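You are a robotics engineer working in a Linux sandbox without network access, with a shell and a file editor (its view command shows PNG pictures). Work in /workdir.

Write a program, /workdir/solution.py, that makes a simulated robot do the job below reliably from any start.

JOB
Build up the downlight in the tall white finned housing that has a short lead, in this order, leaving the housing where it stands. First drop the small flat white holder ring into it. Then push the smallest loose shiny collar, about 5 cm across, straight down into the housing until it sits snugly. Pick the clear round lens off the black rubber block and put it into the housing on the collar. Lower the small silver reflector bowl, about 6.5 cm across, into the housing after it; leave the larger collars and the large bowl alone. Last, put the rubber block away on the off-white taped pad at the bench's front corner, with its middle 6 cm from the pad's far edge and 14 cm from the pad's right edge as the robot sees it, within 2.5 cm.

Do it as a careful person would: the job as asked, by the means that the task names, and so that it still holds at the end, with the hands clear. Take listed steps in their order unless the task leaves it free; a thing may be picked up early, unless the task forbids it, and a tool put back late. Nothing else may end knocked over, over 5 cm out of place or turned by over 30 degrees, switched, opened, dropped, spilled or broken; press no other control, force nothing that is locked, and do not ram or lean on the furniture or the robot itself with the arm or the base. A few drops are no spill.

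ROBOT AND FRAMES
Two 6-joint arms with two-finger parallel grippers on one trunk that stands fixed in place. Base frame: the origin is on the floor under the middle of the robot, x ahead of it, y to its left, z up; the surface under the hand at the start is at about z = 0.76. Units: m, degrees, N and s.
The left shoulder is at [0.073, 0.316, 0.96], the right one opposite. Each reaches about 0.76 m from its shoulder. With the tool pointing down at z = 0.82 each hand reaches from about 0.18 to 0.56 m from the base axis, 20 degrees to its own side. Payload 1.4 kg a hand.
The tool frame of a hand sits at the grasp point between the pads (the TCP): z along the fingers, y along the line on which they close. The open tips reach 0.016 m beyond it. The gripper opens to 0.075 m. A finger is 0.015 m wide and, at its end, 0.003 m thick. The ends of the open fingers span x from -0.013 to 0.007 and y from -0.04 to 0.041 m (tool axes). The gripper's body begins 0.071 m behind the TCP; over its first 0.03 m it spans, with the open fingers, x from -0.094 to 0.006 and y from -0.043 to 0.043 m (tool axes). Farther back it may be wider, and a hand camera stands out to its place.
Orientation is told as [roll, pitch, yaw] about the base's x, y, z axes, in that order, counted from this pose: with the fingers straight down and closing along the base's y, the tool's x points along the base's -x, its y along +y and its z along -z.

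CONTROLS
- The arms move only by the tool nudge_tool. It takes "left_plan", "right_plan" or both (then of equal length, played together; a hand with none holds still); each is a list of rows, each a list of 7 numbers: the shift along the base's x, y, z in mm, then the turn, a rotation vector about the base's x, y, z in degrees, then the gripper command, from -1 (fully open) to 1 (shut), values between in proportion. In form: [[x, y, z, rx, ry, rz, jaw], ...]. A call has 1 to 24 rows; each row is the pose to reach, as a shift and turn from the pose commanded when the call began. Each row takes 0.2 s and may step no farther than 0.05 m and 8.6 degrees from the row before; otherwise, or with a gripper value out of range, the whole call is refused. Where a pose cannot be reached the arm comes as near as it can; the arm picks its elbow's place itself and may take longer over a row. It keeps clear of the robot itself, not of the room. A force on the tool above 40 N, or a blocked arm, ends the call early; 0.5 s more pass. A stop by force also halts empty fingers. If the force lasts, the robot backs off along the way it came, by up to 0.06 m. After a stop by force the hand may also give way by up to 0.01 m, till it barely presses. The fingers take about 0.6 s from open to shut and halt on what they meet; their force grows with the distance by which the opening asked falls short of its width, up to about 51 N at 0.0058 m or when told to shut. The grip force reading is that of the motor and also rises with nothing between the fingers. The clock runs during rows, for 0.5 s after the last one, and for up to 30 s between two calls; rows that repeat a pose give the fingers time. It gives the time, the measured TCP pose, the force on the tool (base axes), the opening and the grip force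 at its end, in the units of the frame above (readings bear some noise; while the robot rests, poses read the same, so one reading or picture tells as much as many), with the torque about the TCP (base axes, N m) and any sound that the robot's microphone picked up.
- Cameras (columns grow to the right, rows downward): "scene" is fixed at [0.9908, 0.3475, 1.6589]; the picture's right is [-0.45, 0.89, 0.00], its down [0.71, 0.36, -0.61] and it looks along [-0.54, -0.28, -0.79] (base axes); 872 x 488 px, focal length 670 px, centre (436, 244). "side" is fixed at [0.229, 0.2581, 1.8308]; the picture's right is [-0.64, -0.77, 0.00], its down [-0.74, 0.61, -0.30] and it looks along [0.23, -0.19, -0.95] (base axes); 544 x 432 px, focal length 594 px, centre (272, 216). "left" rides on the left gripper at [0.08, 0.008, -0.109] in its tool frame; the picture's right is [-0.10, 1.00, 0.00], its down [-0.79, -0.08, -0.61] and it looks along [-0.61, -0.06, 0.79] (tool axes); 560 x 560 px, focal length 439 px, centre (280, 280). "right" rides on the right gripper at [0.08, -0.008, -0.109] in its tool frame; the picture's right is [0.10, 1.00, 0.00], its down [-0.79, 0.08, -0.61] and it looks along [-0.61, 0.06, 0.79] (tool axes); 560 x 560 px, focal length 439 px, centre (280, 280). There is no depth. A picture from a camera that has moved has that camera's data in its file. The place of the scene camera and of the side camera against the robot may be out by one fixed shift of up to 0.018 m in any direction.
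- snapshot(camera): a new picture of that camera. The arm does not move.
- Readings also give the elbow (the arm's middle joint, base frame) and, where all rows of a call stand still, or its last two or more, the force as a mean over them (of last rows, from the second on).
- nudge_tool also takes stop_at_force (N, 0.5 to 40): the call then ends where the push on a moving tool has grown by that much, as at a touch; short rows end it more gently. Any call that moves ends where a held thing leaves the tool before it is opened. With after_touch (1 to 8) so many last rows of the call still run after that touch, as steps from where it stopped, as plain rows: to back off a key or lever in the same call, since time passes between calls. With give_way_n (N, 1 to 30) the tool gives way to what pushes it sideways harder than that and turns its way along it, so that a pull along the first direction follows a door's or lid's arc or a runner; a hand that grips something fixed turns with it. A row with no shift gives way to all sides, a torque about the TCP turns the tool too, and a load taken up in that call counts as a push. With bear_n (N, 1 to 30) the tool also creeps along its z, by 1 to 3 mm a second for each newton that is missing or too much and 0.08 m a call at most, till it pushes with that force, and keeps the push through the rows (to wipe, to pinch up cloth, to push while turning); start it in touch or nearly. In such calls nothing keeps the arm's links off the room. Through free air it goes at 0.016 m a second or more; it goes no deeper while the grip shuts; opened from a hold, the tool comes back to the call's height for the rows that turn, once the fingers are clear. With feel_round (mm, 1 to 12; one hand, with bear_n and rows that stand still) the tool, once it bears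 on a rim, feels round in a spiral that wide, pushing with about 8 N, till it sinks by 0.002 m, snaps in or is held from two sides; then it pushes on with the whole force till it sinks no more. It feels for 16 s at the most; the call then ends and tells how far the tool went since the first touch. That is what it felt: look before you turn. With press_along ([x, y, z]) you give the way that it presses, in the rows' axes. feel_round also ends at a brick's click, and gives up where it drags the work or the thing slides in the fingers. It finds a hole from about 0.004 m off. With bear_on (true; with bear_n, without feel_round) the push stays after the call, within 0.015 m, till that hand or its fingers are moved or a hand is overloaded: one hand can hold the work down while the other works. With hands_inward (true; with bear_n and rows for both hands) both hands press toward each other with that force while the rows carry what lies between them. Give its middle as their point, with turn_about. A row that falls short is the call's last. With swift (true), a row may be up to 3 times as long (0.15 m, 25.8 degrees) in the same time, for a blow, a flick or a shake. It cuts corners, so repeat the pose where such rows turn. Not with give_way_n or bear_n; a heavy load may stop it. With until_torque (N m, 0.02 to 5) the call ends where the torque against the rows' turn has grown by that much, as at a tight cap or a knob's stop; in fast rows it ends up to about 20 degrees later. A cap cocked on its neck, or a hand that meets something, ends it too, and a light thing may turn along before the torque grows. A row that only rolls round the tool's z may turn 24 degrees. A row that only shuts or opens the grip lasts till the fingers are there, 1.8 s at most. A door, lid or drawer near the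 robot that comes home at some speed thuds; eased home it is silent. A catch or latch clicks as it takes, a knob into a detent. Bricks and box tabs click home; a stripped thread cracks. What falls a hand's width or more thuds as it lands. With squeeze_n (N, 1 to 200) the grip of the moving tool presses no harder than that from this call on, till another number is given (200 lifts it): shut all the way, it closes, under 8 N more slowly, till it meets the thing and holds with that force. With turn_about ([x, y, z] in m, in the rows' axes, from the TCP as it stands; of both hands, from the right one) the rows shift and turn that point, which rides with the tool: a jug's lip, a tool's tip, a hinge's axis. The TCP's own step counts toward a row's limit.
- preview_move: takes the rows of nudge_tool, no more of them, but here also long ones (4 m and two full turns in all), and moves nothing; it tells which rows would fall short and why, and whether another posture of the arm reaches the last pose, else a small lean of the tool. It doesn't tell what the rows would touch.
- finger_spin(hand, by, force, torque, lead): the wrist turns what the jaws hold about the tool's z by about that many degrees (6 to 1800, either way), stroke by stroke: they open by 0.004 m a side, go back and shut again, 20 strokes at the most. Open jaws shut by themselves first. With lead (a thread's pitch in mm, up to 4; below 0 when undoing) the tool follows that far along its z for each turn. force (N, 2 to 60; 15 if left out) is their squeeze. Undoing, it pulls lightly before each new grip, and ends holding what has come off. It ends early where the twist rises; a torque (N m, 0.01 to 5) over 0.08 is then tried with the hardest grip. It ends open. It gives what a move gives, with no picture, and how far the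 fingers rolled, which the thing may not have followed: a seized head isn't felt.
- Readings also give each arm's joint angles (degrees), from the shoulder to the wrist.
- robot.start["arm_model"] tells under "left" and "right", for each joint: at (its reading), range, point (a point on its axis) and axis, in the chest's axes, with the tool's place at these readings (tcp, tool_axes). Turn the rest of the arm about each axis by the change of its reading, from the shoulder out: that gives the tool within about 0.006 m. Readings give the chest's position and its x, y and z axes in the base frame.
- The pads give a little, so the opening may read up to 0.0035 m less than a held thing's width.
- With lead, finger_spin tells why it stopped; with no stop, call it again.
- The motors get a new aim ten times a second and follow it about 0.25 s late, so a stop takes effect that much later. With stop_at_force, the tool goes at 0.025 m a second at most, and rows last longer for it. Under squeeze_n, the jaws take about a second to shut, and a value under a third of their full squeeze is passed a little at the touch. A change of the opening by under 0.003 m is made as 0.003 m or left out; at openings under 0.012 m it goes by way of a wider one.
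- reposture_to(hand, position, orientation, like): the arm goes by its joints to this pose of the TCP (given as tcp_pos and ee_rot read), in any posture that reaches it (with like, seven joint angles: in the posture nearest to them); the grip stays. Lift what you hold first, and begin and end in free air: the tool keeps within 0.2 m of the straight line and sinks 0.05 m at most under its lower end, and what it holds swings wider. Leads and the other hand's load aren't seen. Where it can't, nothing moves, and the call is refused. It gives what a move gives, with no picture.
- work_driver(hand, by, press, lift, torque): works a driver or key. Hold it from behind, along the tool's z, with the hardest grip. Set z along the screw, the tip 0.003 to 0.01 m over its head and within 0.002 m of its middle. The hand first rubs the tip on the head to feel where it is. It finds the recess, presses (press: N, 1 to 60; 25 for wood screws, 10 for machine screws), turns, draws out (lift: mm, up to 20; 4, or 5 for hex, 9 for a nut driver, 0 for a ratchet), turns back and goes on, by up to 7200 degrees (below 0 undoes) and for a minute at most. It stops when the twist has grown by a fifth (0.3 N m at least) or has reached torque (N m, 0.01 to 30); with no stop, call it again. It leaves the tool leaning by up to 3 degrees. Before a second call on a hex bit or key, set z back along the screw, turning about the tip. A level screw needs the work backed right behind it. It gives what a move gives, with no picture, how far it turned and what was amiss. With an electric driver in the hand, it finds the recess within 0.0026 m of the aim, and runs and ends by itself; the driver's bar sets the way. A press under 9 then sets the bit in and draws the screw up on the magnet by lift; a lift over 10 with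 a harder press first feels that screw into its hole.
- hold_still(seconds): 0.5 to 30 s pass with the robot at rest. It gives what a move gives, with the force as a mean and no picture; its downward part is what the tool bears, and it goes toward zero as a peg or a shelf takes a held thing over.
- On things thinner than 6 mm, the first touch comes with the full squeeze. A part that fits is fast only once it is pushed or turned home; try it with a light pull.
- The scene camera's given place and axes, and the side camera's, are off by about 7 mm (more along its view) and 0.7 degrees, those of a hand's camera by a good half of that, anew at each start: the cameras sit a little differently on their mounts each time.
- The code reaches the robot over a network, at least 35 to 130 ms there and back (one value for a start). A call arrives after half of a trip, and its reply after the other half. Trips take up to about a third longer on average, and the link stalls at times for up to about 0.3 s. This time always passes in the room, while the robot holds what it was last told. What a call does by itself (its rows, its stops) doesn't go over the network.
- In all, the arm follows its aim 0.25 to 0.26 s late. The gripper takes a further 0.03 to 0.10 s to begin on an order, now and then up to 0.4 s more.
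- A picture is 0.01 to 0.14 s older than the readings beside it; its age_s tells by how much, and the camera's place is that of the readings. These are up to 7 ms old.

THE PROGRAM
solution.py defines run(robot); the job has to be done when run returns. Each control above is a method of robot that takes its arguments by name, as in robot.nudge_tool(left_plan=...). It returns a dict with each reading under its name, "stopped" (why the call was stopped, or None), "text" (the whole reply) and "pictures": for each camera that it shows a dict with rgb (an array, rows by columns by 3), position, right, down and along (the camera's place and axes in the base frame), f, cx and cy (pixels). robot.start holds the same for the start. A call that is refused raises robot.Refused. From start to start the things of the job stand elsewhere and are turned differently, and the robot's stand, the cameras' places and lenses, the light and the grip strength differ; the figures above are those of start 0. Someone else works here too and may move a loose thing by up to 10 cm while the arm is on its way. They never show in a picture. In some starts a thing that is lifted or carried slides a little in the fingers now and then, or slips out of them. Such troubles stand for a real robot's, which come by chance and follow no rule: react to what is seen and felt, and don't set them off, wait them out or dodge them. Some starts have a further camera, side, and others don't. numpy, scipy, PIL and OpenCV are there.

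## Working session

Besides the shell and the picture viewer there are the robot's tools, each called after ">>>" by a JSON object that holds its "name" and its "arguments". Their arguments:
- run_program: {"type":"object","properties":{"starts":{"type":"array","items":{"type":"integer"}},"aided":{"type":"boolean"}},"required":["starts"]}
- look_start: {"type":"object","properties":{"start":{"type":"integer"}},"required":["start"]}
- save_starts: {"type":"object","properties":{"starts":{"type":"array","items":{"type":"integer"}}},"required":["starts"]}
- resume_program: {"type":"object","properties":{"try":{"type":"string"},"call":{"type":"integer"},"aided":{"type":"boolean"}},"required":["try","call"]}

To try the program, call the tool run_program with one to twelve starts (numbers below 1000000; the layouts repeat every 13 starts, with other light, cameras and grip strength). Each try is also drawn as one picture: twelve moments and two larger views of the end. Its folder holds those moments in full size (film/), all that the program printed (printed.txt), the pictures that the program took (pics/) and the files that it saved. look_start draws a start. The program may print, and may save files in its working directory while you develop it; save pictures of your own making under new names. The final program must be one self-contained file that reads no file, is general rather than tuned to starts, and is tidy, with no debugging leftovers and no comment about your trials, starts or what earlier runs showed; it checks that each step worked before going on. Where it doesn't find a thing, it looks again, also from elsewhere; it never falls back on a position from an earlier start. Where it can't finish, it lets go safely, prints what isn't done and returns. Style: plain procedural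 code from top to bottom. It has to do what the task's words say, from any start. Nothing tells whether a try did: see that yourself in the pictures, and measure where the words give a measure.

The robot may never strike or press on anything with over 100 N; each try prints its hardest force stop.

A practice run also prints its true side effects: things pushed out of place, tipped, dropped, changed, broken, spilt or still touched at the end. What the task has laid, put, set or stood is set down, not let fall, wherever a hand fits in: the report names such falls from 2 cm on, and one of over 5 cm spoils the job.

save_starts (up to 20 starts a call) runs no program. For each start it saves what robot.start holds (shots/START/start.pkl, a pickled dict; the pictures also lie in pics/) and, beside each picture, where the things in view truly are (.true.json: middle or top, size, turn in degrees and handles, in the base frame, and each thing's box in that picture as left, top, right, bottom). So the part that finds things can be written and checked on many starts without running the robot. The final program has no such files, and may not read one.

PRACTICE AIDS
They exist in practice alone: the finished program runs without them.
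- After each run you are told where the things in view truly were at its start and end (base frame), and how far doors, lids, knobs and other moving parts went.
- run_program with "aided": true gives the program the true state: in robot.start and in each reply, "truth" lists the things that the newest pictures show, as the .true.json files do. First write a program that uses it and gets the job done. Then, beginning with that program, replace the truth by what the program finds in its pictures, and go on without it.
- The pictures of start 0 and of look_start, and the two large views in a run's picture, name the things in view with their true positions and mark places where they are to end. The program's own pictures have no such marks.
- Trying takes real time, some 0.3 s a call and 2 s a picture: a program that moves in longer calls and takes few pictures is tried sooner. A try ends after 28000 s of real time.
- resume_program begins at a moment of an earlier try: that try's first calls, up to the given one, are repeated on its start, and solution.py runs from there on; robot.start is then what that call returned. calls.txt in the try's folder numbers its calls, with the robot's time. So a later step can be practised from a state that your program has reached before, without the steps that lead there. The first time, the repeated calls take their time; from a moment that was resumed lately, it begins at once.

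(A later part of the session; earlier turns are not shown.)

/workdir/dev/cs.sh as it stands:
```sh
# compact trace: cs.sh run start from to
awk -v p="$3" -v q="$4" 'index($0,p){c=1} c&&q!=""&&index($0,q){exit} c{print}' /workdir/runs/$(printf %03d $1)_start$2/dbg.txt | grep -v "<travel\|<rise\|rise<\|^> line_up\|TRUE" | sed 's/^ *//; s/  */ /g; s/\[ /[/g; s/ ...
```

>>> {"name": "run_program", "arguments": {"starts": [166,167,168,169,170,171,172,173,174,175,1018,1021], "aided": true}}

```text
start 166: the program ran to its end; ended at 222 s after 272 calls; force stops 0; side effects: none; picture: runs/084_start166/film.png
truly, at the start (base frame, m): holder ring middle [0.58, 0.275, 0.762], turned 167.0 degrees; downlight housing middle [0.516, 0.05, 0.794], turned 4.0 degrees; reflector collar middle [0.41, -0.01, 0.774], turned -90.0 degrees; first housing mouth top [0.516, 0.05, 0.775], turned 12.0 degrees; lens middle [0.39, 0.09, 0.785], turned -90.0 degrees; reflector middle [0.43, 0.19, 0.776], turned -90.0 degrees; rubber block middle [0.39, 0.09, 0.772], turned -90.0 degrees; taped work pad top [0.384, -0.232, 0.762], turned -90.0 degrees; right torque collar middle [0.375, -0.355, 0.971], turned to 60.0 degrees (shut 0.0, open 200.0); electric screwdriver middle [0.376, -0.355, 1.085], turned -60.0 degrees; right driver bit middle [0.374, -0.355, 0.917], turned to -0.0 degrees (shut 0.0, open 360.0); tissue paper middle [0.314, -0.265, 0.762], its own corners [[0.274, -0.246, 0.762], [0.295, -0.305, 0.762], [0.353, -0.283, 0.762], [0.332, -0.225, 0.762]], 100% lying open; tissue paper middle [0.36, 0.306, 0.762], its own corners [[0.351, 0.303, 0.764], [0.356, 0.297, 0.76], [0.369, 0.308, 0.76], [0.363, 0.315, 0.76]], 100% lying open; right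 start lever middle [0.388, -0.376, 1.057], turned to -0.0 degrees (shut 0.0, open 4.0); large reflector collar middle [0.418, 0.652, 0.78], turned -22.0 degrees; lead connector middle [0.502, -0.036, 0.763], turned -27.0 degrees
truly, at the end (base frame, m): holder ring middle [0.513, 0.05, 0.778], turned 144.0 degrees; downlight housing middle [0.514, 0.049, 0.794], turned 7.0 degrees; reflector collar middle [0.516, 0.049, 0.79], turned -71.0 degrees; first housing mouth top [0.514, 0.049, 0.775], turned 15.0 degrees; lens middle [0.516, 0.049, 0.805], turned -113.0 degrees; reflector middle [0.515, 0.05, 0.812], turned -101.0 degrees; rubber block middle [0.45, -0.251, 0.774], turned -84.0 degrees; taped work pad top [0.384, -0.232, 0.762], turned -90.0 degrees; electric screwdriver middle [0.376, -0.355, 1.085], turned -60.0 degrees; right start lever middle [0.388, -0.376, 1.057], turned to -0.0 degrees (shut 0.0, open 4.0); right torque collar middle [0.375, -0.355, 0.971], turned to 60.0 degrees (shut 0.0, open 200.0); right driver bit middle [0.374, -0.355, 0.917], turned to -0.0 degrees (shut 0.0, open 360.0); tissue paper middle [0.314, -0.265, 0.762], its own corners [[0.274, -0.246, 0.762], [0.295, -0.305, 0.762], [0.353, -0.283, 0.762], [0.332, -0.225, 0.762]], 100% lying open; tissue paper middle [0.36, 0.306, 0.762], its own corners [[0.351, 0.303, 0.764], [0.356, 0.297, 0.76], [0.369, 0.308, 0.76], [0.363, 0.315, 0.76]], 100% lying open
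truly, parts that move: right torque collar turns from 0 (shut) to 200 (open) degrees: 60 at the start, 60 to 60 on the way, 60 at the end; right driver bit turns from 0 (shut) to 360 (open) degrees: -0 at the start, -0 to -0 on the way, -0 at the end; right start lever turns from 0 (shut) to 4 (open) degrees: -0 at the start, -0 to -0 on the way, -0 at the end; first housing left screw turns from 1800 (shut) to 0 (open) degrees: -0 at the start, -0 to -0 on the way, -0 at the end
done
calls 272 pics 80 real 376 s cpu 21

start 167: the program ran to its end; ended at 196 s after 233 calls; force stops 0; side effects: none; picture: runs/084_start167/film.png
truly, at the start (base frame, m): holder ring middle [0.493, 0.3, 0.762], turned -178.0 degrees; downlight housing middle [0.543, 0.145, 0.794], turned 35.0 degrees; reflector collar middle [0.36, 0.04, 0.774], turned -90.0 degrees; first housing mouth top [0.543, 0.145, 0.775], turned 43.0 degrees; lens middle [0.34, 0.14, 0.785], turned -90.0 degrees; reflector middle [0.38, 0.24, 0.776], turned -90.0 degrees; rubber block middle [0.34, 0.14, 0.772], turned -90.0 degrees; taped work pad top [0.334, -0.182, 0.762], turned -90.0 degrees; right torque collar middle [0.325, -0.305, 0.971], turned to 60.0 degrees (shut 0.0, open 200.0); electric screwdriver middle [0.326, -0.305, 1.085], turned -60.0 degrees; right driver bit middle [0.324, -0.305, 0.917], turned to -0.0 degrees (shut 0.0, open 360.0); right start lever middle [0.338, -0.326, 1.057], turned to -0.0 degrees (shut 0.0, open 4.0); tissue paper middle [0.31, 0.356, 0.762], its own corners [[0.301, 0.353, 0.764], [0.306, 0.347, 0.76], [0.319, 0.358, 0.76], [0.313, 0.365, 0.76]], 100% lying open; tissue paper middle [0.264, -0.215, 0.762], its own corners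 [[0.224, -0.196, 0.762], [0.245, -0.255, 0.762], [0.303, -0.233, 0.762], [0.282, -0.175, 0.762]], 100% lying open; small downlight housing middle [0.491, -0.169, 0.783], turned -90.0 degrees; large reflector collar middle [0.368, 0.702, 0.78], turned -22.0 degrees
truly, at the end (base frame, m): holder ring middle [0.543, 0.146, 0.778], turned 163.0 degrees; downlight housing middle [0.543, 0.145, 0.794], turned 35.0 degrees; reflector collar middle [0.543, 0.147, 0.79], turned -63.0 degrees; first housing mouth top [0.543, 0.145, 0.775], turned 43.0 degrees; lens middle [0.543, 0.147, 0.805], turned -106.0 degrees; reflector middle [0.543, 0.145, 0.812], turned -97.0 degrees; rubber block middle [0.413, -0.192, 0.774], turned -144.0 degrees; taped work pad top [0.334, -0.182, 0.762], turned -90.0 degrees; electric screwdriver middle [0.326, -0.305, 1.085], turned -60.0 degrees; right start lever middle [0.338, -0.326, 1.057], turned to -0.0 degrees (shut 0.0, open 4.0); right torque collar middle [0.325, -0.305, 0.971], turned to 60.0 degrees (shut 0.0, open 200.0); right driver bit middle [0.324, -0.305, 0.917], turned to -0.0 degrees (shut 0.0, open 360.0); tissue paper middle [0.31, 0.356, 0.762], its own corners [[0.301, 0.353, 0.764], [0.306, 0.347, 0.76], [0.319, 0.358, 0.76], [0.313, 0.365, 0.76]], 100% lying open; tissue paper middle [0.264, -0.215, 0.762], its own corners [[0.224, -0.196, 0.762], [0.245, -0.255, 0.762], [0.303, -0.233, 0.762], [0.282, -0.175, 0.762]], 100% lying open; small downlight housing middle [0.491, -0.169, 0.783], turned -90.0 degrees
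truly, parts that move: right torque collar turns from 0 (shut) to 200 (open) degrees: 60 at the start, 60 to 60 on the way, 60 at the end; right driver bit turns from 0 (shut) to 360 (open) degrees: -0 at the start, -0 to -0 on the way, -0 at the end; right start lever turns from 0 (shut) to 4 (open) degrees: -0 at the start, -0 to -0 on the way, -0 at the end
done
calls 233 pics 68 real 329 s cpu 21

start 168: the program ran to its end; ended at 218 s after 257 calls; force stops 0; side effects: none; picture: runs/084_start168/film.png
truly, at the start (base frame, m): holder ring middle [0.437, 0.376, 0.762], turned 149.0 degrees; downlight housing middle [0.575, 0.148, 0.794], turned 71.0 degrees; reflector collar middle [0.41, 0.09, 0.774], turned -90.0 degrees; first housing mouth top [0.575, 0.148, 0.775], turned 79.0 degrees; lens middle [0.39, 0.19, 0.785], turned -90.0 degrees; reflector middle [0.43, 0.29, 0.776], turned -90.0 degrees; rubber block middle [0.39, 0.19, 0.772], turned -90.0 degrees; taped work pad top [0.384, -0.132, 0.762], turned -90.0 degrees; right driver bit middle [0.375, -0.255, 0.917], turned to -0.0 degrees (shut 0.0, open 360.0); right torque collar middle [0.375, -0.255, 0.971], turned to 60.0 degrees (shut 0.0, open 200.0); tape roll middle [0.499, -0.318, 0.786], turned -90.0 degrees; LED test bulb middle [0.417, -0.451, 0.69], turned 0.0 degrees; right start lever middle [0.388, -0.276, 1.057], turned to -0.0 degrees (shut 0.0, open 4.0); rail light plug middle [0.554, -0.461, 0.701], turned 180.0 degrees; electric screwdriver middle [0.376, -0.255, 1.085], turned -60.0 degrees; tissue paper middle [0.314, -0.165, 0.762], its own corners [[0.274, -0.146, 0.762], [0.295, -0.205, 0.762], [0.353, -0.183, 0.762], [0.332, -0.125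, 0.762]], 100% lying open
truly, at the end (base frame, m): holder ring middle [0.574, 0.147, 0.778], turned 109.0 degrees; downlight housing middle [0.574, 0.148, 0.794], turned 71.0 degrees; reflector collar middle [0.572, 0.148, 0.79], turned -75.0 degrees; first housing mouth top [0.574, 0.148, 0.775], turned 79.0 degrees; lens middle [0.572, 0.149, 0.805], turned -102.0 degrees; reflector middle [0.574, 0.148, 0.811], turned -104.0 degrees; rubber block middle [0.451, -0.149, 0.774], turned -135.0 degrees; taped work pad top [0.384, -0.132, 0.762], turned -90.0 degrees; right driver bit middle [0.375, -0.255, 0.917], turned to -0.0 degrees (shut 0.0, open 360.0); right torque collar middle [0.375, -0.255, 0.971], turned to 60.0 degrees (shut 0.0, open 200.0); tape roll middle [0.499, -0.318, 0.786], turned -90.0 degrees; LED test bulb middle [0.417, -0.451, 0.69], turned 0.0 degrees; right start lever middle [0.388, -0.276, 1.057], turned to -0.0 degrees (shut 0.0, open 4.0); rail light plug middle [0.554, -0.461, 0.701], turned 180.0 degrees; electric screwdriver middle [0.376, -0.255, 1.085], turned -60.0 degrees; tissue paper middle [0.314, -0.165, 0.762], its own corners [[0.274, -0.146, 0.762], [0.295, -0.205, 0.762], [0.353, -0.183, 0.762], [0.332, -0.125, 0.762]], 100% lying open
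truly, parts that move: right driver bit turns from 0 (shut) to 360 (open) degrees: -0 at the start, -0 to -0 on the way, -0 at the end; right torque collar turns from 0 (shut) to 200 (open) degrees: 60 at the start, 60 to 60 on the way, 60 at the end; right start lever turns from 0 (shut) to 4 (open) degrees: -0 at the start, -0 to -0 on the way, -0 at the end
ring: the ring is not to be seen under the hand
done
calls 257 pics 78 real 370 s cpu 23

start 169: the program ran to its end; ended at 244 s after 288 calls; force stops 0; side effects: none; picture: runs/084_start169/film.png
truly, at the start (base frame, m): holder ring middle [0.568, 0.358, 0.762], turned 149.0 degrees; downlight housing middle [0.655, 0.204, 0.794], turned -23.0 degrees; reflector collar middle [0.46, 0.14, 0.774], turned -90.0 degrees; first housing mouth top [0.655, 0.204, 0.775], turned -15.0 degrees; lens middle [0.44, 0.24, 0.785], turned -90.0 degrees; reflector middle [0.48, 0.34, 0.776], turned -90.0 degrees; rubber block middle [0.44, 0.24, 0.772], turned -90.0 degrees; taped work pad top [0.434, -0.082, 0.762], turned -90.0 degrees; right driver bit middle [0.425, -0.205, 0.917], turned to -0.0 degrees (shut 0.0, open 360.0); right torque collar middle [0.425, -0.205, 0.971], turned to 60.0 degrees (shut 0.0, open 200.0); tape roll middle [0.549, -0.268, 0.786], turned -90.0 degrees; right start lever middle [0.438, -0.226, 1.057], turned to -0.0 degrees (shut 0.0, open 4.0); tissue paper middle [0.364, -0.115, 0.762], its own corners [[0.324, -0.096, 0.762], [0.345, -0.155, 0.762], [0.403, -0.133, 0.762], [0.382, -0.075, 0.762]], 100% lying open; LED test bulb middle [0.467, -0.401, 0.69], turned 0.0 degrees; electric screwdriver middle [0.426, -0.205, 1.085], turned -60.0 degrees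; right direction switch middle [0.404, -0.218, 1.143], slid to -0.0 (shut 0.0, open 0.01)
truly, at the end (base frame, m): holder ring middle [0.657, 0.203, 0.777], turned 142.0 degrees; downlight housing middle [0.653, 0.202, 0.794], turned -19.0 degrees; reflector collar middle [0.654, 0.206, 0.791], turned -68.0 degrees; first housing mouth top [0.653, 0.202, 0.775], turned -11.0 degrees; lens middle [0.655, 0.202, 0.807], turned -94.0 degrees; reflector middle [0.654, 0.203, 0.812], turned -104.0 degrees; rubber block middle [0.508, -0.091, 0.774], turned -132.0 degrees; taped work pad top [0.434, -0.082, 0.762], turned -90.0 degrees; right driver bit middle [0.425, -0.205, 0.917], turned to -0.0 degrees (shut 0.0, open 360.0); right torque collar middle [0.425, -0.205, 0.971], turned to 60.0 degrees (shut 0.0, open 200.0); tape roll middle [0.549, -0.268, 0.786], turned -90.0 degrees; right start lever middle [0.438, -0.226, 1.057], turned to -0.0 degrees (shut 0.0, open 4.0); tissue paper middle [0.364, -0.115, 0.762], its own corners [[0.324, -0.096, 0.762], [0.345, -0.155, 0.762], [0.403, -0.133, 0.762], [0.382, -0.075, 0.762]], 100% lying open; LED test bulb middle [0.467, -0.401, 0.69], turned 0.0 degrees; electric screwdriver middle [0.426, -0.205, 1.085], turned -60.0 degrees; right direction switch middle [0.404, -0.218, 1.143], slid to -0.0 (shut 0.0, open 0.01)
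truly, parts that move: right driver bit turns from 0 (shut) to 360 (open) degrees: -0 at the start, -0 to -0 on the way, -0 at the end; right torque collar turns from 0 (shut) to 200 (open) degrees: 60 at the start, 60 to 60 on the way, 60 at the end; right start lever turns from 0 (shut) to 4 (open) degrees: -0 at the start, -0 to -0 on the way, -0 at the end; right direction switch slides from 0 (shut) to 10 (open) mm: -0 at the start, -0 to -0 on the way, -0 at the end; first housing left screw turns from 1800 (shut) to 0 (open) degrees: -0 at the start, -0 to -0 on the way, -0 at the end
done
calls 288 pics 78 real 405 s cpu 23

start 170: the program ran to its end; ended at 229 s after 255 calls; force stops 0; side effects: none; picture: runs/084_start170/film.png
truly, at the start (base frame, m): holder ring middle [0.569, 0.35, 0.762], turned 107.0 degrees; downlight housing middle [0.547, 0.088, 0.794], turned -76.0 degrees; reflector collar middle [0.36, 0.04, 0.774], turned -90.0 degrees; first housing mouth top [0.547, 0.088, 0.775], turned -68.0 degrees; reflector middle [0.38, 0.24, 0.776], turned -90.0 degrees; rubber block middle [0.34, 0.14, 0.772], turned -90.0 degrees; taped work pad top [0.334, -0.182, 0.762], turned -90.0 degrees; right driver bit middle [0.325, -0.305, 0.917], turned to -0.0 degrees (shut 0.0, open 360.0); tape roll middle [0.449, -0.368, 0.786], turned -90.0 degrees; right torque collar middle [0.325, -0.305, 0.971], turned to 60.0 degrees (shut 0.0, open 200.0); right start lever middle [0.338, -0.326, 1.057], turned to -0.0 degrees (shut 0.0, open 4.0); LED test bulb middle [0.367, -0.501, 0.69], turned 0.0 degrees; electric screwdriver middle [0.326, -0.305, 1.085], turned -60.0 degrees; rail light plug middle [0.504, -0.511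, 0.701], turned 180.0 degrees; tissue paper middle [0.264, -0.215, 0.762], its own corners [[0.224, -0.196, 0.762], [0.245, -0.255, 0.762], [0.303, -0.233, 0.762], [0.282, -0.175, 0.762]], 100% lying open; test lamp switch middle [0.56, -0.519, 0.703], turned to -11.0 degrees (shut -11.0, open 11.0)
truly, at the end (base frame, m): holder ring middle [0.548, 0.087, 0.778], turned 70.0 degrees; downlight housing middle [0.547, 0.088, 0.794], turned -76.0 degrees; reflector collar middle [0.55, 0.087, 0.79], turned -69.0 degrees; first housing mouth top [0.547, 0.088, 0.775], turned -68.0 degrees; lens middle [0.552, 0.089, 0.805], turned -116.0 degrees; reflector middle [0.547, 0.088, 0.812], turned -104.0 degrees; rubber block middle [0.407, -0.196, 0.774], turned -146.0 degrees; taped work pad top [0.334, -0.182, 0.762], turned -90.0 degrees; right driver bit middle [0.325, -0.305, 0.917], turned to -0.0 degrees (shut 0.0, open 360.0); tape roll middle [0.449, -0.368, 0.786], turned -90.0 degrees; right torque collar middle [0.325, -0.305, 0.971], turned to 60.0 degrees (shut 0.0, open 200.0); right start lever middle [0.338, -0.326, 1.057], turned to -0.0 degrees (shut 0.0, open 4.0); LED test bulb middle [0.367, -0.501, 0.69], turned 0.0 degrees; electric screwdriver middle [0.326, -0.305, 1.085], turned -60.0 degrees; rail light plug middle [0.504, -0.511, 0.701], turned 180.0 degrees; tissue paper middle [0.264, -0.215, 0.762], its own corners [[0.224, -0.196, 0.762], [0.245, -0.255, 0.762], [0.303, -0.233, 0.762], [0.282, -0.175, 0.762]], 100% lying open
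truly, parts that move: right driver bit turns from 0 (shut) to 360 (open) degrees: -0 at the start, -0 to -0 on the way, -0 at the end; right torque collar turns from 0 (shut) to 200 (open) degrees: 60 at the start, 60 to 60 on the way, 60 at the end; right start lever turns from 0 (shut) to 4 (open) degrees: -0 at the start, -0 to -0 on the way, -0 at the end; test lamp switch turns from -11 (shut) to 11 (open) degrees: -11 at the start, -11 to -11 on the way, -11 at the end
ring: stopped (left hand): the held thing left the tool; the commanded pose is now the mea
done
calls 255 pics 73 real 383 s cpu 23

start 171: the program ran to its end; ended at 209 s after 223 calls; force stops 0; side effects: none; picture: runs/084_start171/film.png
truly, at the start (base frame, m): holder ring middle [0.56, 0.179, 0.762], turned 91.0 degrees; downlight housing middle [0.489, 0.065, 0.794], turned -85.0 degrees; reflector collar middle [0.36, 0.04, 0.774], turned -90.0 degrees; first housing mouth top [0.489, 0.065, 0.775], turned -77.0 degrees; lens middle [0.34, 0.14, 0.785], turned -90.0 degrees; reflector middle [0.38, 0.24, 0.776], turned -90.0 degrees; rubber block middle [0.34, 0.14, 0.772], turned -90.0 degrees; taped work pad top [0.334, -0.182, 0.762], turned -90.0 degrees; right torque collar middle [0.325, -0.305, 0.971], turned to 60.0 degrees (shut 0.0, open 200.0); electric screwdriver middle [0.326, -0.305, 1.085], turned -60.0 degrees; right driver bit middle [0.324, -0.305, 0.917], turned to -0.0 degrees (shut 0.0, open 360.0); right start lever middle [0.338, -0.326, 1.057], turned to -0.0 degrees (shut 0.0, open 4.0); tissue paper middle [0.264, -0.215, 0.762], its own corners [[0.224, -0.196, 0.762], [0.245, -0.255, 0.762], [0.303, -0.233, 0.762], [0.282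, -0.175, 0.762]], 100% lying open; lead connector middle [0.403, 0.077, 0.763], turned -115.0 degrees; tissue paper middle [0.31, 0.356, 0.762], its own corners [[0.301, 0.353, 0.764], [0.306, 0.347, 0.76], [0.319, 0.358, 0.76], [0.313, 0.365, 0.76]], 100% lying open; downlight lead middle [0.439, 0.063, 0.764]
truly, at the end (base frame, m): holder ring middle [0.486, 0.07, 0.778], turned 98.0 degrees; downlight housing middle [0.489, 0.065, 0.794], turned -85.0 degrees; reflector collar middle [0.487, 0.067, 0.79], turned -70.0 degrees; first housing mouth top [0.489, 0.065, 0.775], turned -77.0 degrees; lens middle [0.488, 0.065, 0.805], turned -118.0 degrees; reflector middle [0.49, 0.065, 0.812], turned -108.0 degrees; rubber block middle [0.405, -0.198, 0.774], turned -144.0 degrees; taped work pad top [0.334, -0.182, 0.762], turned -90.0 degrees; electric screwdriver middle [0.326, -0.305, 1.085], turned -60.0 degrees; right start lever middle [0.338, -0.326, 1.057], turned to -0.0 degrees (shut 0.0, open 4.0); right torque collar middle [0.325, -0.305, 0.971], turned to 60.0 degrees (shut 0.0, open 200.0); right driver bit middle [0.324, -0.305, 0.917], turned to -0.0 degrees (shut 0.0, open 360.0); tissue paper middle [0.264, -0.215, 0.762], its own corners [[0.224, -0.196, 0.762], [0.245, -0.255, 0.762], [0.303, -0.233, 0.762], [0.282, -0.175, 0.762]], 100% lying open; tissue paper middle [0.31, 0.356, 0.762], its own corners [[0.301, 0.353, 0.764], [0.306, 0.347, 0.76], [0.319, 0.358, 0.76], [0.313, 0.365, 0.76]], 100% lying open; small downlight housing middle [0.491, -0.169, 0.783], turned -90.0 degrees; tape roll middle [0.449, -0.369, 0.786], turned -90.0 degrees
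truly, parts that move: right torque collar turns from 0 (shut) to 200 (open) degrees: 60 at the start, 60 to 60 on the way, 60 at the end; right driver bit turns from 0 (shut) to 360 (open) degrees: -0 at the start, -0 to -0 on the way, -0 at the end; right start lever turns from 0 (shut) to 4 (open) degrees: -0 at the start, -0 to -0 on the way, -0 at the end
done
calls 223 pics 66 real 343 s cpu 20

start 172: the program ran to its end; ended at 203 s after 237 calls; force stops 0; side effects: none; picture: runs/084_start172/film.png
truly, at the start (base frame, m): holder ring middle [0.587, 0.343, 0.762], turned 147.0 degrees; downlight housing middle [0.467, 0.103, 0.794], turned -89.0 degrees; reflector collar middle [0.36, 0.04, 0.774], turned -90.0 degrees; first housing mouth top [0.467, 0.103, 0.775], turned -81.0 degrees; reflector middle [0.38, 0.24, 0.776], turned -90.0 degrees; rubber block middle [0.34, 0.14, 0.772], turned -90.0 degrees; taped work pad top [0.334, -0.182, 0.762], turned -90.0 degrees; right driver bit middle [0.325, -0.305, 0.917], turned to -0.0 degrees (shut 0.0, open 360.0); tape roll middle [0.449, -0.368, 0.786], turned -90.0 degrees; right torque collar middle [0.325, -0.305, 0.971], turned to 60.0 degrees (shut 0.0, open 200.0); right start lever middle [0.338, -0.326, 1.057], turned to -0.0 degrees (shut 0.0, open 4.0); LED test bulb middle [0.367, -0.501, 0.69], turned 0.0 degrees; electric screwdriver middle [0.326, -0.305, 1.085], turned -60.0 degrees; rail light plug middle [0.504, -0.511, 0.701], turned 180.0 degrees; tissue paper middle [0.264, -0.215, 0.762], its own corners [[0.224, -0.196, 0.762], [0.245, -0.255, 0.762], [0.303, -0.233, 0.762], [0.282, -0.175, 0.762]], 100% lying open; test lamp switch middle [0.56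, -0.519, 0.703], turned to -11.0 degrees (shut -11.0, open 11.0)
truly, at the end (base frame, m): holder ring middle [0.465, 0.104, 0.778], turned 116.0 degrees; downlight housing middle [0.466, 0.103, 0.794], turned -87.0 degrees; reflector collar middle [0.466, 0.104, 0.79], turned -74.0 degrees; first housing mouth top [0.466, 0.103, 0.775], turned -79.0 degrees; lens middle [0.469, 0.104, 0.805], turned -117.0 degrees; reflector middle [0.466, 0.103, 0.812], turned -106.0 degrees; rubber block middle [0.409, -0.192, 0.774], turned -148.0 degrees; taped work pad top [0.334, -0.182, 0.762], turned -90.0 degrees; right driver bit middle [0.325, -0.305, 0.917], turned to -0.0 degrees (shut 0.0, open 360.0); tape roll middle [0.449, -0.368, 0.786], turned -90.0 degrees; right torque collar middle [0.325, -0.305, 0.971], turned to 60.0 degrees (shut 0.0, open 200.0); right start lever middle [0.338, -0.326, 1.057], turned to -0.0 degrees (shut 0.0, open 4.0); LED test bulb middle [0.367, -0.501, 0.69], turned 0.0 degrees; electric screwdriver middle [0.326, -0.305, 1.085], turned -60.0 degrees; rail light plug middle [0.504, -0.511, 0.701], turned 180.0 degrees; tissue paper middle [0.264, -0.215, 0.762], its own corners [[0.224, -0.196, 0.762], [0.245, -0.255, 0.762], [0.303, -0.233, 0.762], [0.282, -0.175, 0.762]], 100% lying open
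truly, parts that move: right driver bit turns from 0 (shut) to 360 (open) degrees: -0 at the start, -0 to -0 on the way, -0 at the end; right torque collar turns from 0 (shut) to 200 (open) degrees: 60 at the start, 60 to 60 on the way, 60 at the end; right start lever turns from 0 (shut) to 4 (open) degrees: -0 at the start, -0 to -0 on the way, -0 at the end; test lamp switch turns from -11 (shut) to 11 (open) degrees: -11 at the start, -11 to -11 on the way, -11 at the end
done
calls 237 pics 72 real 332 s cpu 24

start 173: the program ran to its end; ended at 217 s after 249 calls; force stops 0; side effects: none; picture: runs/084_start173/film.png
truly, at the start (base frame, m): holder ring middle [0.552, 0.354, 0.762], turned -3.0 degrees; downlight housing middle [0.626, 0.158, 0.794], turned -125.0 degrees; reflector collar middle [0.41, 0.04, 0.774], turned -90.0 degrees; first housing mouth top [0.626, 0.158, 0.775], turned -117.0 degrees; lens middle [0.39, 0.14, 0.785], turned -90.0 degrees; reflector middle [0.43, 0.24, 0.776], turned -90.0 degrees; rubber block middle [0.39, 0.14, 0.772], turned -90.0 degrees; taped work pad top [0.384, -0.182, 0.762], turned -90.0 degrees; right torque collar middle [0.375, -0.305, 0.971], turned to 60.0 degrees (shut 0.0, open 200.0); electric screwdriver middle [0.376, -0.305, 1.085], turned -60.0 degrees; right driver bit middle [0.374, -0.305, 0.917], turned to -0.0 degrees (shut 0.0, open 360.0); right start lever middle [0.388, -0.326, 1.057], turned to -0.0 degrees (shut 0.0, open 4.0); tissue paper middle [0.314, -0.215, 0.762], its own corners [[0.274, -0.196, 0.762], [0.295, -0.255, 0.762], [0.353, -0.233, 0.762], [0.332, -0.175, 0.762]], 100% lying open; tissue paper middle [0.36, 0.356, 0.762], its own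 corners [[0.351, 0.353, 0.764], [0.356, 0.347, 0.76], [0.369, 0.358, 0.76], [0.363, 0.365, 0.76]], 100% lying open; large reflector collar middle [0.418, 0.702, 0.78], turned -22.0 degrees; small downlight housing middle [0.541, -0.169, 0.783], turned -90.0 degrees
truly, at the end (base frame, m): holder ring middle [0.625, 0.159, 0.778], turned -25.0 degrees; downlight housing middle [0.626, 0.158, 0.794], turned -125.0 degrees; reflector collar middle [0.627, 0.161, 0.79], turned -67.0 degrees; first housing mouth top [0.626, 0.158, 0.775], turned -117.0 degrees; lens middle [0.626, 0.162, 0.805], turned -106.0 degrees; reflector middle [0.626, 0.159, 0.812], turned -94.0 degrees; rubber block middle [0.46, -0.191, 0.774], turned -144.0 degrees; taped work pad top [0.384, -0.182, 0.762], turned -90.0 degrees; electric screwdriver middle [0.376, -0.305, 1.085], turned -60.0 degrees; right start lever middle [0.388, -0.326, 1.057], turned to -0.0 degrees (shut 0.0, open 4.0); right torque collar middle [0.375, -0.305, 0.971], turned to 60.0 degrees (shut 0.0, open 200.0); right driver bit middle [0.374, -0.305, 0.917], turned to -0.0 degrees (shut 0.0, open 360.0); tissue paper middle [0.36, 0.356, 0.762], its own corners [[0.351, 0.353, 0.764], [0.356, 0.347, 0.76], [0.369, 0.358, 0.76], [0.363, 0.365, 0.76]], 100% lying open; tissue paper middle [0.314, -0.215, 0.762], its own corners [[0.274, -0.196, 0.762], [0.295, -0.255, 0.762], [0.353, -0.233, 0.762], [0.332, -0.175, 0.762]], 100% lying open
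truly, parts that move: right torque collar turns from 0 (shut) to 200 (open) degrees: 60 at the start, 60 to 60 on the way, 60 at the end; right driver bit turns from 0 (shut) to 360 (open) degrees: -0 at the start, -0 to -0 on the way, -0 at the end; right start lever turns from 0 (shut) to 4 (open) degrees: -0 at the start, -0 to -0 on the way, -0 at the end
ring: the ring is not to be seen under the hand
done
calls 249 pics 75 real 358 s cpu 24

start 174: the program ran to its end; ended at 282 s after 307 calls; force stops 0; side effects: none; picture: runs/084_start174/film.png
truly, at the start (base frame, m): holder ring middle [0.516, 0.435, 0.762], turned -82.0 degrees; downlight housing middle [0.598, 0.131, 0.794], turned -64.0 degrees; reflector collar middle [0.41, 0.09, 0.774], turned -90.0 degrees; first housing mouth top [0.598, 0.131, 0.775], turned -56.0 degrees; lens middle [0.39, 0.19, 0.785], turned -90.0 degrees; reflector middle [0.43, 0.29, 0.776], turned -90.0 degrees; rubber block middle [0.39, 0.19, 0.772], turned -90.0 degrees; taped work pad top [0.384, -0.132, 0.762], turned -90.0 degrees; right driver bit middle [0.375, -0.255, 0.917], turned to -0.0 degrees (shut 0.0, open 360.0); right torque collar middle [0.375, -0.255, 0.971], turned to 60.0 degrees (shut 0.0, open 200.0); tape roll middle [0.499, -0.318, 0.786], turned -90.0 degrees; LED test bulb middle [0.417, -0.451, 0.69], turned 0.0 degrees; right start lever middle [0.388, -0.276, 1.057], turned to -0.0 degrees (shut 0.0, open 4.0); rail light plug middle [0.554, -0.461, 0.701], turned 180.0 degrees; electric screwdriver middle [0.376, -0.255, 1.085], turned -60.0 degrees; tissue paper middle [0.314, -0.165, 0.762], its own corners [[0.274, -0.146, 0.762], [0.295, -0.205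, 0.762], [0.353, -0.183, 0.762], [0.332, -0.125, 0.762]], 100% lying open
truly, at the end (base frame, m): downlight housing middle [0.598, 0.13, 0.794], turned -64.0 degrees; reflector collar middle [0.592, 0.129, 0.79], turned -77.0 degrees; first housing mouth top [0.598, 0.13, 0.775], turned -56.0 degrees; lens middle [0.597, 0.13, 0.805], turned -106.0 degrees; reflector middle [0.598, 0.13, 0.812], turned -107.0 degrees; rubber block middle [0.455, -0.15, 0.774], turned -138.0 degrees; taped work pad top [0.384, -0.132, 0.762], turned -90.0 degrees; right driver bit middle [0.375, -0.255, 0.917], turned to -0.0 degrees (shut 0.0, open 360.0); right torque collar middle [0.375, -0.255, 0.971], turned to 60.0 degrees (shut 0.0, open 200.0); tape roll middle [0.499, -0.318, 0.786], turned -90.0 degrees; LED test bulb middle [0.417, -0.451, 0.69], turned 0.0 degrees; right start lever middle [0.388, -0.276, 1.057], turned to -0.0 degrees (shut 0.0, open 4.0); rail light plug middle [0.554, -0.461, 0.701], turned 180.0 degrees; electric screwdriver middle [0.376, -0.255, 1.085], turned -60.0 degrees; tissue paper middle [0.314, -0.165, 0.762], its own corners [[0.274, -0.146, 0.762], [0.295, -0.205, 0.762], [0.353, -0.183, 0.762], [0.332, -0.125, 0.762]], 100% lying open; test lamp switch middle [0.61, -0.469, 0.703], turned to -11.0 degrees (shut -11.0, open 11.0)
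truly, parts that move: right driver bit turns from 0 (shut) to 360 (open) degrees: -0 at the start, -0 to -0 on the way, -0 at the end; right torque collar turns from 0 (shut) to 200 (open) degrees: 60 at the start, 60 to 60 on the way, 60 at the end; right start lever turns from 0 (shut) to 4 (open) degrees: -0 at the start, -0 to -0 on the way, -0 at the end; test lamp switch turns from -11 (shut) to 11 (open) degrees: -11 at the start, -11 to -11 on the way, -11 at the end
ring: stopped (left hand): the held thing left the tool; the commanded pose is now the mea
done
calls 307 pics 85 real 459 s cpu 24

start 175: the program ran to its end; ended at 199 s after 231 calls; force stops 0; side effects: none; picture: runs/084_start175/film.png
truly, at the start (base frame, m): holder ring middle [0.515, 0.127, 0.762], turned 3.0 degrees; downlight housing middle [0.593, 0.011, 0.794], turned -10.0 degrees; reflector collar middle [0.41, -0.06, 0.774], turned -90.0 degrees; first housing mouth top [0.593, 0.011, 0.775], turned -2.0 degrees; lens middle [0.39, 0.04, 0.785], turned -90.0 degrees; reflector middle [0.43, 0.14, 0.776], turned -90.0 degrees; rubber block middle [0.39, 0.04, 0.772], turned -90.0 degrees; taped work pad top [0.384, -0.282, 0.762], turned -90.0 degrees; large reflector collar middle [0.418, 0.602, 0.78], turned -22.0 degrees; tissue paper middle [0.36, 0.256, 0.762], its own corners [[0.351, 0.253, 0.764], [0.356, 0.247, 0.76], [0.369, 0.259, 0.76], [0.363, 0.265, 0.76]], 100% lying open; right torque collar middle [0.375, -0.405, 0.971], turned to 60.0 degrees (shut 0.0, open 200.0); tissue paper middle [0.314, -0.315, 0.762], its own corners [[0.274, -0.296, 0.762], [0.295, -0.355, 0.762], [0.353, -0.333, 0.762], [0.332, -0.275, 0.762]],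 100% lying open; electric screwdriver middle [0.376, -0.405, 1.085], turned -60.0 degrees; right driver bit middle [0.375, -0.405, 0.917], turned to -0.0 degrees (shut 0.0, open 360.0); right start lever middle [0.388, -0.426, 1.057], turned to -0.0 degrees (shut 0.0, open 4.0); large reflector collar middle [0.562, 0.483, 0.78], turned -28.0 degrees
truly, at the end (base frame, m): holder ring middle [0.595, 0.012, 0.778], turned -36.0 degrees; downlight housing middle [0.593, 0.011, 0.794], turned -10.0 degrees; reflector collar middle [0.592, 0.012, 0.79], turned -81.0 degrees; first housing mouth top [0.593, 0.011, 0.775], turned -2.0 degrees; lens middle [0.594, 0.014, 0.805], turned -119.0 degrees; reflector middle [0.593, 0.011, 0.811], turned -95.0 degrees; rubber block middle [0.453, -0.299, 0.774], turned -90.0 degrees; taped work pad top [0.384, -0.282, 0.762], turned -90.0 degrees; electric screwdriver middle [0.376, -0.405, 1.085], turned -60.0 degrees; right torque collar middle [0.375, -0.405, 0.971], turned to 60.0 degrees (shut 0.0, open 200.0); right start lever middle [0.388, -0.426, 1.057], turned to -0.0 degrees (shut 0.0, open 4.0); right driver bit middle [0.375, -0.405, 0.917], turned to -0.0 degrees (shut 0.0, open 360.0); tissue paper middle [0.36, 0.256, 0.762], its own corners [[0.351, 0.253, 0.764], [0.356, 0.247, 0.76], [0.369, 0.259, 0.76], [0.363, 0.265, 0.76]], 100% lying open; tissue paper middle [0.314, -0.315, 0.762], its own corners [[0.274, -0.296, 0.762], [0.295, -0.355, 0.762], [0.353, -0.333, 0.762], [0.332, -0.275, 0.762]], 100% lying open; large reflector collar middle [0.418, 0.602, 0.78], turned -22.0 degrees
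truly, parts that move: right torque collar turns from 0 (shut) to 200 (open) degrees: 60 at the start, 60 to 60 on the way, 60 at the end; right driver bit turns from 0 (shut) to 360 (open) degrees: -0 at the start, -0 to -0 on the way, -0 at the end; right start lever turns from 0 (shut) to 4 (open) degrees: -0 at the start, -0 to -0 on the way, -0 at the end; first housing left screw turns from 1800 (shut) to 0 (open) degrees: -0 at the start, -0 to -0 on the way, -0 at the end
ring: stopped (left hand): the held thing left the tool; the commanded pose is now the mea
done
calls 231 pics 69 real 335 s cpu 21

start 1018: the program ran to its end; ended at 220 s after 243 calls; force stops 0; side effects: none; picture: runs/084_start1018/film.png
truly, at the start (base frame, m): holder ring middle [0.552, 0.354, 0.762], turned -3.0 degrees; downlight housing middle [0.626, 0.158, 0.794], turned -125.0 degrees; reflector collar middle [0.41, 0.04, 0.774], turned -90.0 degrees; first housing mouth top [0.626, 0.158, 0.775], turned -117.0 degrees; reflector middle [0.43, 0.24, 0.776], turned -90.0 degrees; rubber block middle [0.39, 0.14, 0.772], turned -90.0 degrees; taped work pad top [0.384, -0.182, 0.762], turned -90.0 degrees; right driver bit middle [0.375, -0.305, 0.917], turned to -0.0 degrees (shut 0.0, open 360.0); right torque collar middle [0.375, -0.305, 0.971], turned to 60.0 degrees (shut 0.0, open 200.0); tape roll middle [0.499, -0.368, 0.786], turned -90.0 degrees; right start lever middle [0.388, -0.326, 1.057], turned to -0.0 degrees (shut 0.0, open 4.0); LED test bulb middle [0.417, -0.501, 0.69], turned 0.0 degrees; tissue paper middle [0.314, -0.215, 0.762], its own corners [[0.274, -0.196, 0.762], [0.295, -0.255, 0.762], [0.353, -0.233, 0.762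], [0.332, -0.175, 0.762]], 100% lying open; electric screwdriver middle [0.376, -0.305, 1.085], turned -60.0 degrees; rail light plug middle [0.554, -0.511, 0.701], turned 180.0 degrees; small downlight housing middle [0.541, -0.169, 0.783], turned -90.0 degrees
truly, at the end (base frame, m): holder ring middle [0.625, 0.157, 0.778], turned -26.0 degrees; downlight housing middle [0.625, 0.158, 0.794], turned -126.0 degrees; reflector collar middle [0.624, 0.16, 0.79], turned -69.0 degrees; first housing mouth top [0.625, 0.158, 0.775], turned -118.0 degrees; lens middle [0.624, 0.16, 0.805], turned -107.0 degrees; reflector middle [0.625, 0.158, 0.812], turned -94.0 degrees; rubber block middle [0.457, -0.202, 0.774], turned -144.0 degrees; taped work pad top [0.384, -0.182, 0.762], turned -90.0 degrees; right driver bit middle [0.375, -0.305, 0.917], turned to -0.0 degrees (shut 0.0, open 360.0); right torque collar middle [0.375, -0.305, 0.971], turned to 60.0 degrees (shut 0.0, open 200.0); tape roll middle [0.499, -0.368, 0.786], turned -90.0 degrees; right start lever middle [0.388, -0.326, 1.057], turned to -0.0 degrees (shut 0.0, open 4.0); LED test bulb middle [0.417, -0.501, 0.69], turned 0.0 degrees; tissue paper middle [0.314, -0.215, 0.762], its own corners [[0.274, -0.196, 0.762], [0.295, -0.255, 0.762], [0.353, -0.233, 0.762], [0.332, -0.175, 0.762]], 100% lying open; electric screwdriver middle [0.376, -0.305, 1.085], turned -60.0 degrees; rail light plug middle [0.554, -0.511, 0.701], turned 180.0 degrees
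truly, parts that move: right driver bit turns from 0 (shut) to 360 (open) degrees: -0 at the start, -0 to -0 on the way, -0 at the end; right torque collar turns from 0 (shut) to 200 (open) degrees: 60 at the start, 60 to 60 on the way, 60 at the end; right start lever turns from 0 (shut) to 4 (open) degrees: -0 at the start, -0 to -0 on the way, -0 at the end
done
calls 243 pics 75 real 361 s cpu 22

start 1021: the program ran to its end; ended at 234 s after 281 calls; force stops 0; side effects: none; picture: runs/084_start1021/film.png
truly, at the start (base frame, m): holder ring middle [0.6, 0.202, 0.762], turned -92.0 degrees; downlight housing middle [0.597, 0.033, 0.794], turned 115.0 degrees; reflector collar middle [0.41, -0.01, 0.774], turned -90.0 degrees; first housing mouth top [0.597, 0.033, 0.775], turned 123.0 degrees; lens middle [0.39, 0.09, 0.785], turned -90.0 degrees; reflector middle [0.43, 0.19, 0.776], turned -90.0 degrees; rubber block middle [0.39, 0.09, 0.772], turned -90.0 degrees; taped work pad top [0.384, -0.232, 0.762], turned -90.0 degrees; right torque collar middle [0.375, -0.355, 0.971], turned to 60.0 degrees (shut 0.0, open 200.0); electric screwdriver middle [0.376, -0.355, 1.085], turned -60.0 degrees; right driver bit middle [0.374, -0.355, 0.917], turned to -0.0 degrees (shut 0.0, open 360.0); tissue paper middle [0.36, 0.306, 0.762], its own corners [[0.351, 0.303, 0.764], [0.356, 0.297, 0.76], [0.369, 0.308, 0.76], [0.363, 0.315, 0.76]], 100% lying open; tissue paper middle [0.314, -0.265, 0.762], its own corners [[0.274, -0.246, 0.762], [0.295, -0.305, 0.762], [0.353, -0.283, 0.762], [0.332, -0.225, 0.762]], 100% lying open; right start lever middle [0.388, -0.376, 1.057], turned to -0.0 degrees (shut 0.0, open 4.0);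 large reflector collar middle [0.418, 0.652, 0.78], turned -22.0 degrees; small downlight housing middle [0.541, -0.219, 0.783], turned -90.0 degrees
truly, at the end (base frame, m): holder ring middle [0.595, 0.033, 0.778], turned -87.0 degrees; downlight housing middle [0.595, 0.033, 0.794], turned 118.0 degrees; reflector collar middle [0.596, 0.032, 0.79], turned -73.0 degrees; first housing mouth top [0.595, 0.033, 0.775], turned 126.0 degrees; lens middle [0.596, 0.032, 0.805], turned -113.0 degrees; reflector middle [0.595, 0.033, 0.812], turned -96.0 degrees; rubber block middle [0.442, -0.246, 0.774], turned -84.0 degrees; taped work pad top [0.384, -0.232, 0.762], turned -90.0 degrees; electric screwdriver middle [0.376, -0.355, 1.085], turned -60.0 degrees; right torque collar middle [0.375, -0.355, 0.971], turned to 60.0 degrees (shut 0.0, open 200.0); right start lever middle [0.388, -0.376, 1.057], turned to -0.0 degrees (shut 0.0, open 4.0); right driver bit middle [0.374, -0.355, 0.917], turned to -0.0 degrees (shut 0.0, open 360.0); tissue paper middle [0.314, -0.265, 0.762], its own corners [[0.274, -0.246, 0.762], [0.295, -0.305, 0.762], [0.353, -0.283, 0.762], [0.332, -0.225, 0.762]], 100% lying open; tissue paper middle [0.36, 0.306, 0.762], its own corners [[0.351, 0.303, 0.764], [0.356, 0.297, 0.76], [0.369, 0.308, 0.76], [0.363, 0.315, 0.76]], 100% lying open
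truly, parts that move: right torque collar turns from 0 (shut) to 200 (open) degrees: 60 at the start, 60 to 60 on the way, 60 at the end; right driver bit turns from 0 (shut) to 360 (open) degrees: -0 at the start, -0 to -0 on the way, -0 at the end; right start lever turns from 0 (shut) to 4 (open) degrees: -0 at the start, -0 to -0 on the way, -0 at the end; first housing right screw turns from 1800 (shut) to 0 (open) degrees: -0 at the start, -0 to -0 on the way, -0 at the end
block: the block is not to be seen under the hand
done
calls 281 pics 87 real 392 s cpu 27
```

```bash
cd /workdir; cp dev/final_v11.py solution.py; python3 dev/t39.py '/workdir/runs/084_start*/dbg.txt' 2>/dev/null; W=150 sh dev/cs.sh 84 169 "> look_inside ['ring'" "> build_in ['lens'" | head -75
```

```text
11
    dist mean  536.38 sd 44.94  corr fallu -0.06 fallv  0.09 landu -0.18 landv  0.05
      du mean    0.09 sd  0.47  corr fallu  0.16 fallv -0.15 landu  0.37 landv -0.23
      dv mean   -0.14 sd  0.33  corr fallu  0.34 fallv  0.04 landu  0.46 landv  0.23
      dz mean   -0.44 sd  1.37  corr fallu -0.43 fallv -0.11 landu -0.24 landv -0.21
   fallu mean   -0.37 sd  1.85  corr fallu  1.00 fallv -0.64 landu  0.86 landv -0.58
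   fallv mean    0.62 sd  1.41  corr fallu -0.64 fallv  1.00 landu -0.37 landv  0.89
    relu mean   -0.39 sd  1.11  corr fallu -0.00 fallv  0.34 landu  0.51 landv  0.27
    relv mean    0.37 sd  0.81  corr fallu -0.14 fallv  0.16 landu -0.13 landv  0.60
   landu mean   -0.76 sd  2.15  corr fallu  0.86 fallv -0.37 landu  1.00 landv -0.36
   landv mean    0.98 sd  1.73  corr fallu -0.58 fallv  0.89 landu -0.36 landv  1.00
   tilt0 mean    1.55 sd  0.89  corr fallu  0.20 fallv -0.35 landu  0.30 landv -0.33
    bot0 mean  810.18 sd  3.69  corr fallu  0.26 fallv -0.11 landu  0.18 landv  0.11
   tilt1 mean    0.36 sd  1.15  corr fallu -0.77 fallv  0.79 landu -0.63 landv  0.76
lastmove mean    0.00 sd  0.00  corr fallu   nan fallv   nan landu   nan landv   nan
084_start1018 [575.1  -0.3   0.1  -1.4  -1.2   0.7  -0.3   1.   -1.5   1.6   2.  808.    0.    0. ]
084_start1021 [594.7   0.9  -0.3   0.6   1.8  -1.3   0.    0.    1.8  -1.3   1.  812.    0.    0. ]
084_start166 [516.7   0.8   0.2   0.3   0.3   1.4   1.4  -0.3   1.7   1.    1.  807.    0.    0. ]
084_start167 [500.1   0.1   0.3   0.2   0.    0.    0.6   1.3   0.6   1.3   3.  813.    0.    0. ]
084_start168 [529.4   0.1  -0.4   0.   -0.6  -1.3  -2.5   1.3  -3.2  -0.    1.  811.    0.    0. ]
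084_start169 [592.7   0.2  -0.5   0.   -4.9   4.2  -0.2   1.   -5.1   5.1   0.  810.    4.    0. ]
084_start170 [526.    0.1  -0.4   0.   -0.4   0.9   0.    0.   -0.4   0.9   3.  802.    0.    0. ]
084_start171 [485.9  -0.8   0.3  -0.1  -0.5   0.9  -1.4   0.3  -1.9   1.2   1.  813.    0.    0. ]
084_start172 [447.9  -0.   -0.1  -0.2  -0.5   0.9   0.9   0.5   0.4   1.4   2.  815.    0.    0. ]
084_start173 [575.1  -0.2   0.   -4.5   2.9   0.8  -1.2   0.7   1.6   1.5   1.  814.    0.    0. ]
084_start174 [556.6   0.   -0.7   0.3  -0.9  -0.3  -1.6  -1.6  -2.5  -1.9   2.  807.    0.    0. ]
> look_inside ['ring'] t=33.2 call=41
[10] look_inside housing [654.9 201.6 835. ] d [0.8 -0.4 2.3] tilt [-0. 0.5] q 0.92
[11] look_inside ring [655.8 202. 787.2] d [1.4 0.4 1.1] tilt [0.6 0.1] q 0.99
< tip [680.6 218.7 929.5] gap 0.0 [1.4 0.4 0. ]
> build_in ['collar'] t=35.4 call=44
> locate ['collar'] t=35.4 call=44
. 47 travel<look_at tip [593.1 194.8 930.2] 0.0/40 rin-H [1 0] bot 776 t0
. 48 travel<look_at tip [507.2 168.9 932. ] 0.0/39 rin-H [1 0] bot 776 t0
[12] confirm collar [460.1 137.4 786.6] d [1.1 -0.1 -1.4] tilt [-0.2 0.7] q 0.92
> take ['collar', 33] t=40.1 call=50
. 51 gap>66.0 tip [417.8 143.8 935.3] 65.6/0 rin-H [1 0] bot 776 t0
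[13] confirm collar [458.5 137.8 792.2] d [-3.6 -0.3 5.2] tilt [-0.2 0.8] q 0.89
. 55 move<take tip [457.5 138.2 803.3] 65.6/0 rin-H [1 0] bot 776 t0
[14] confirm collar [458.9 137.9 792.2] d [-0.3 -0.2 -0. ] tilt [-0. 0.1] q 0.84
. 57 move<take tip [460.7 137.3 772.4] 65.6/0 rin-H [1 0] bot 776 t0
. 58 gap>0.0 tip [461.8 136.2 772.1] 51.4/13 rin-H [1 0] bot 776 t0
. 59 move<take tip [459.6 137.4 789.1] 51.4/14 col-H [-198 -63] bot 775 t1
[15] see_load collar [456.5 137.8 808.9] d [-0.4 -1.1 -0.3] tilt [0.7 0.9] q 0.67
> put_in ['collar'] t=49.9 call=60
. 62 travel<line_up tip [525.3 158.8 876.7] 51.4/14 col-H [-132 -43] bot 864 t0
. 63 travel<line_up tip [591. 181.4 876.2] 51.4/13 col-H [-67 -22] bot 863 t0
[16] see_load collar [652.3 201.9 870.7] d [0. 0.1 -0.4] tilt [-0.6 -1.1] q 0.51
[17] rim [655.3 203.6 833.6] d [1.2 1.6 0.8] tilt [0.2 -0.9] q 0.87
. 67 trim<line_up tip [659.2 203.9 854.4] 51.4/13 col-H [1 0] bot 839 t0
[18] see_load collar [656.1 203.8 873.9] d [0. 0. 0.] tilt [-0.6 -1.5] q 0.69
[19] rim [655.1 203.8 833.8] d [0.4 0.3 0.3] tilt [0.2 -0.1] q 0.93
. 69 trim<line_up tip [659.8 204.7 850.7] 51.4/13 col-H [2 1] bot 837 t0
[20] see_load collar [656.8 204.5 870.2] d [0. 0. 0.] tilt [-0.5 -1.2] q 0.63
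[21] rim [654.7 203.9 832.3] d [-0.4 0.2 -1.5] tilt [-0. 0.1] q 0.90
> sink_loose [0.0005] t=56.9 call=70
. 71 move<sink_loose tip [659.8 203.8 825.6] 51.4/13 col-H [1 0] bot 811 t0
. 72 sink_loose<g tip [658.3 203.6 824.6] 51.4/13 col-H [0 0] bot 811 t0
[22] rim [654.6 203.4 832.7] d [-0.3 -0.5 0.4] tilt [-0.1 -0.1] q 0.78
. 74 trim<sink_loose tip [658.8 204.2 824.1] 51.4/14 col-H [1 1] bot 810 t0
[23] rim [654.5 203.3 832.5] d [-0.1 -0.1 -0.2] tilt [0.1 0.1] q 0.76
release collar top [655.8 204. 843.6] off [-3. -0.2 19.5]
. 76 gap>55.2 tip [658.9 203.7 824.1] 55.4/0 col-H [-3 6] bot 775 t4
. 77 gap>0.0 tip [659.7 204.2 826.3] 0.0/0 col-H [-3 6] bot 775 t4
> look_inside ['collar'] t=66.4 call=78
[24] look_inside housing [654.9 201.9 834.5] d [0.5 -1.4 2.1] tilt [0.1 0.4] q 0.95
[25] look_inside collar [652.7 208.2 811.7] d [-2.1 6.2 1.2] tilt [0.4 1.7] q 0.61
[26] look_inside ring [652.6 211.6 800. ] d [-1.9 9.6 14.5] tilt [1.9 -0.3] q 0.50
< tip [681.8 219.2 931.8] gap 0.0 [-2.1 6.2 0. ]
> centre_collar [] t=68.7 call=81
. 82 gap>0.0 tip [681.9 219.3 932.2] 0.0/0 col-H [-3 6] bot 775 t4
[27] rim [654.5 201.2 833.1] d [0. -2.1 0.6] tilt [0.1 -0. ] q 0.98
. 86 move<reach_in tip [652.2 206.1 816.4] 0.0/0 col-H [-3 6] bot 775 t4
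[28] rim [654.7 203.7 833.6] d [0.2 2.6 0.5] tilt [-0.1 -0. ] q 0.90
. 88 trim<settle tip [653.4 210.7 812.6] 0.0/0 col-H [-3 6] bot 775 t4
. 89 centre_collar<g tip [651.6 210.3 809. ] 0.0/0 col-H [-3 6] bot 775 t4
. 90 trim<centre_collar tip [651.4 208. 808.8] 0.0/0 col-H [-3 6] bot 775 t4
. 91 trim<centre_collar tip [651. 207. 808.5] 0.0/0 col-H [-3 6] bot 775 t4
. 92 trim<centre_collar tip [651.1 206.5 808.8] 0.0/0 col-H [-3 6] bot 775 t4
. 93 trim<centre_collar tip [651.5 206.5 808.7] 0.0/0 col-H [-3 6] bot 775 t4
. 94 trim<centre_collar tip [651.2 206.3 808.5] 0.0/0 col-H [-3 5] bot 775 t3
. 95 centre_collar<g tip [651.2 207.7 810.7] 0.0/0 col-H [-2 6] bot 775 t4
> look_inside ['collar'] t=80.9 call=96
[29] look_inside housing [654.7 201.9 834.1] d [0. -1.8 0.5] tilt [-0.1 0.5] q 0.93
[30] look_inside collar [653.3 208. 809.4] d [-1.2 6.2 -0.7] tilt [1.3 0.2] q 0.54
[31] look_inside ring [653.3 211.5 799.8] d [-1. 9.7 14.7] tilt [2. -0.7] q 0.43
< tip [682.5 220.3 926.8] gap 0.0 [-1.2 6.2 -0. ]
> centre_collar [] t=83.1 call=99
. 100 gap>0.0 tip [682.4 220. 926.9] 0.0/0 col-H [-2 6] bot 775 t4
[32] rim [654.5 200.5 833.4] d [-0.1 -3.1 -0.2] tilt [0.1 -0. ] q 0.98
. 104 move<reach_in tip [653.8 206.5 816.2] 0.0/0 col-H [-2 6] bot 775 t4
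[33] rim [654.3 203.6 832.4] d [-0.2 3.1 -1. ] tilt [-0.1 0.2] q 0.91
. 106 trim<settle tip [653.5 208.7 813.4] 0.0/0 col-H [-2 6] bot 775 t4
. 107 centre_collar<g tip [651.2 209.9 808.9] 0.0/0 col-H [-2 6] bot 775 t4
. 108 trim<centre_collar tip [650.6 207.3 808.3] 0.0/0 col-H [-2 6] bot 775 t4
. 109 trim<centre_collar tip [650.9 207. 808.6] 0.0/0 col-H [-2 6] bot 775 t4
. 110 trim<centre_collar tip [650.7 206.7 808.3] 0.0/0 col-H [-1 6] bot 775 t4
. 111 trim<centre_collar tip [650.9 206.4 808.3] 0.0/0 col-H [-1 5] bot 775 t4
. 112 trim<centre_collar tip [650.9 206.3 808.4] 0.0/0 col-H [-1 5] bot 775 t4
. 113 centre_collar<g tip [651.7 208.1 810.5] 0.0/0 col-H [-1 5] bot 775 t4
> look_inside ['collar'] t=95.2 call=114
```

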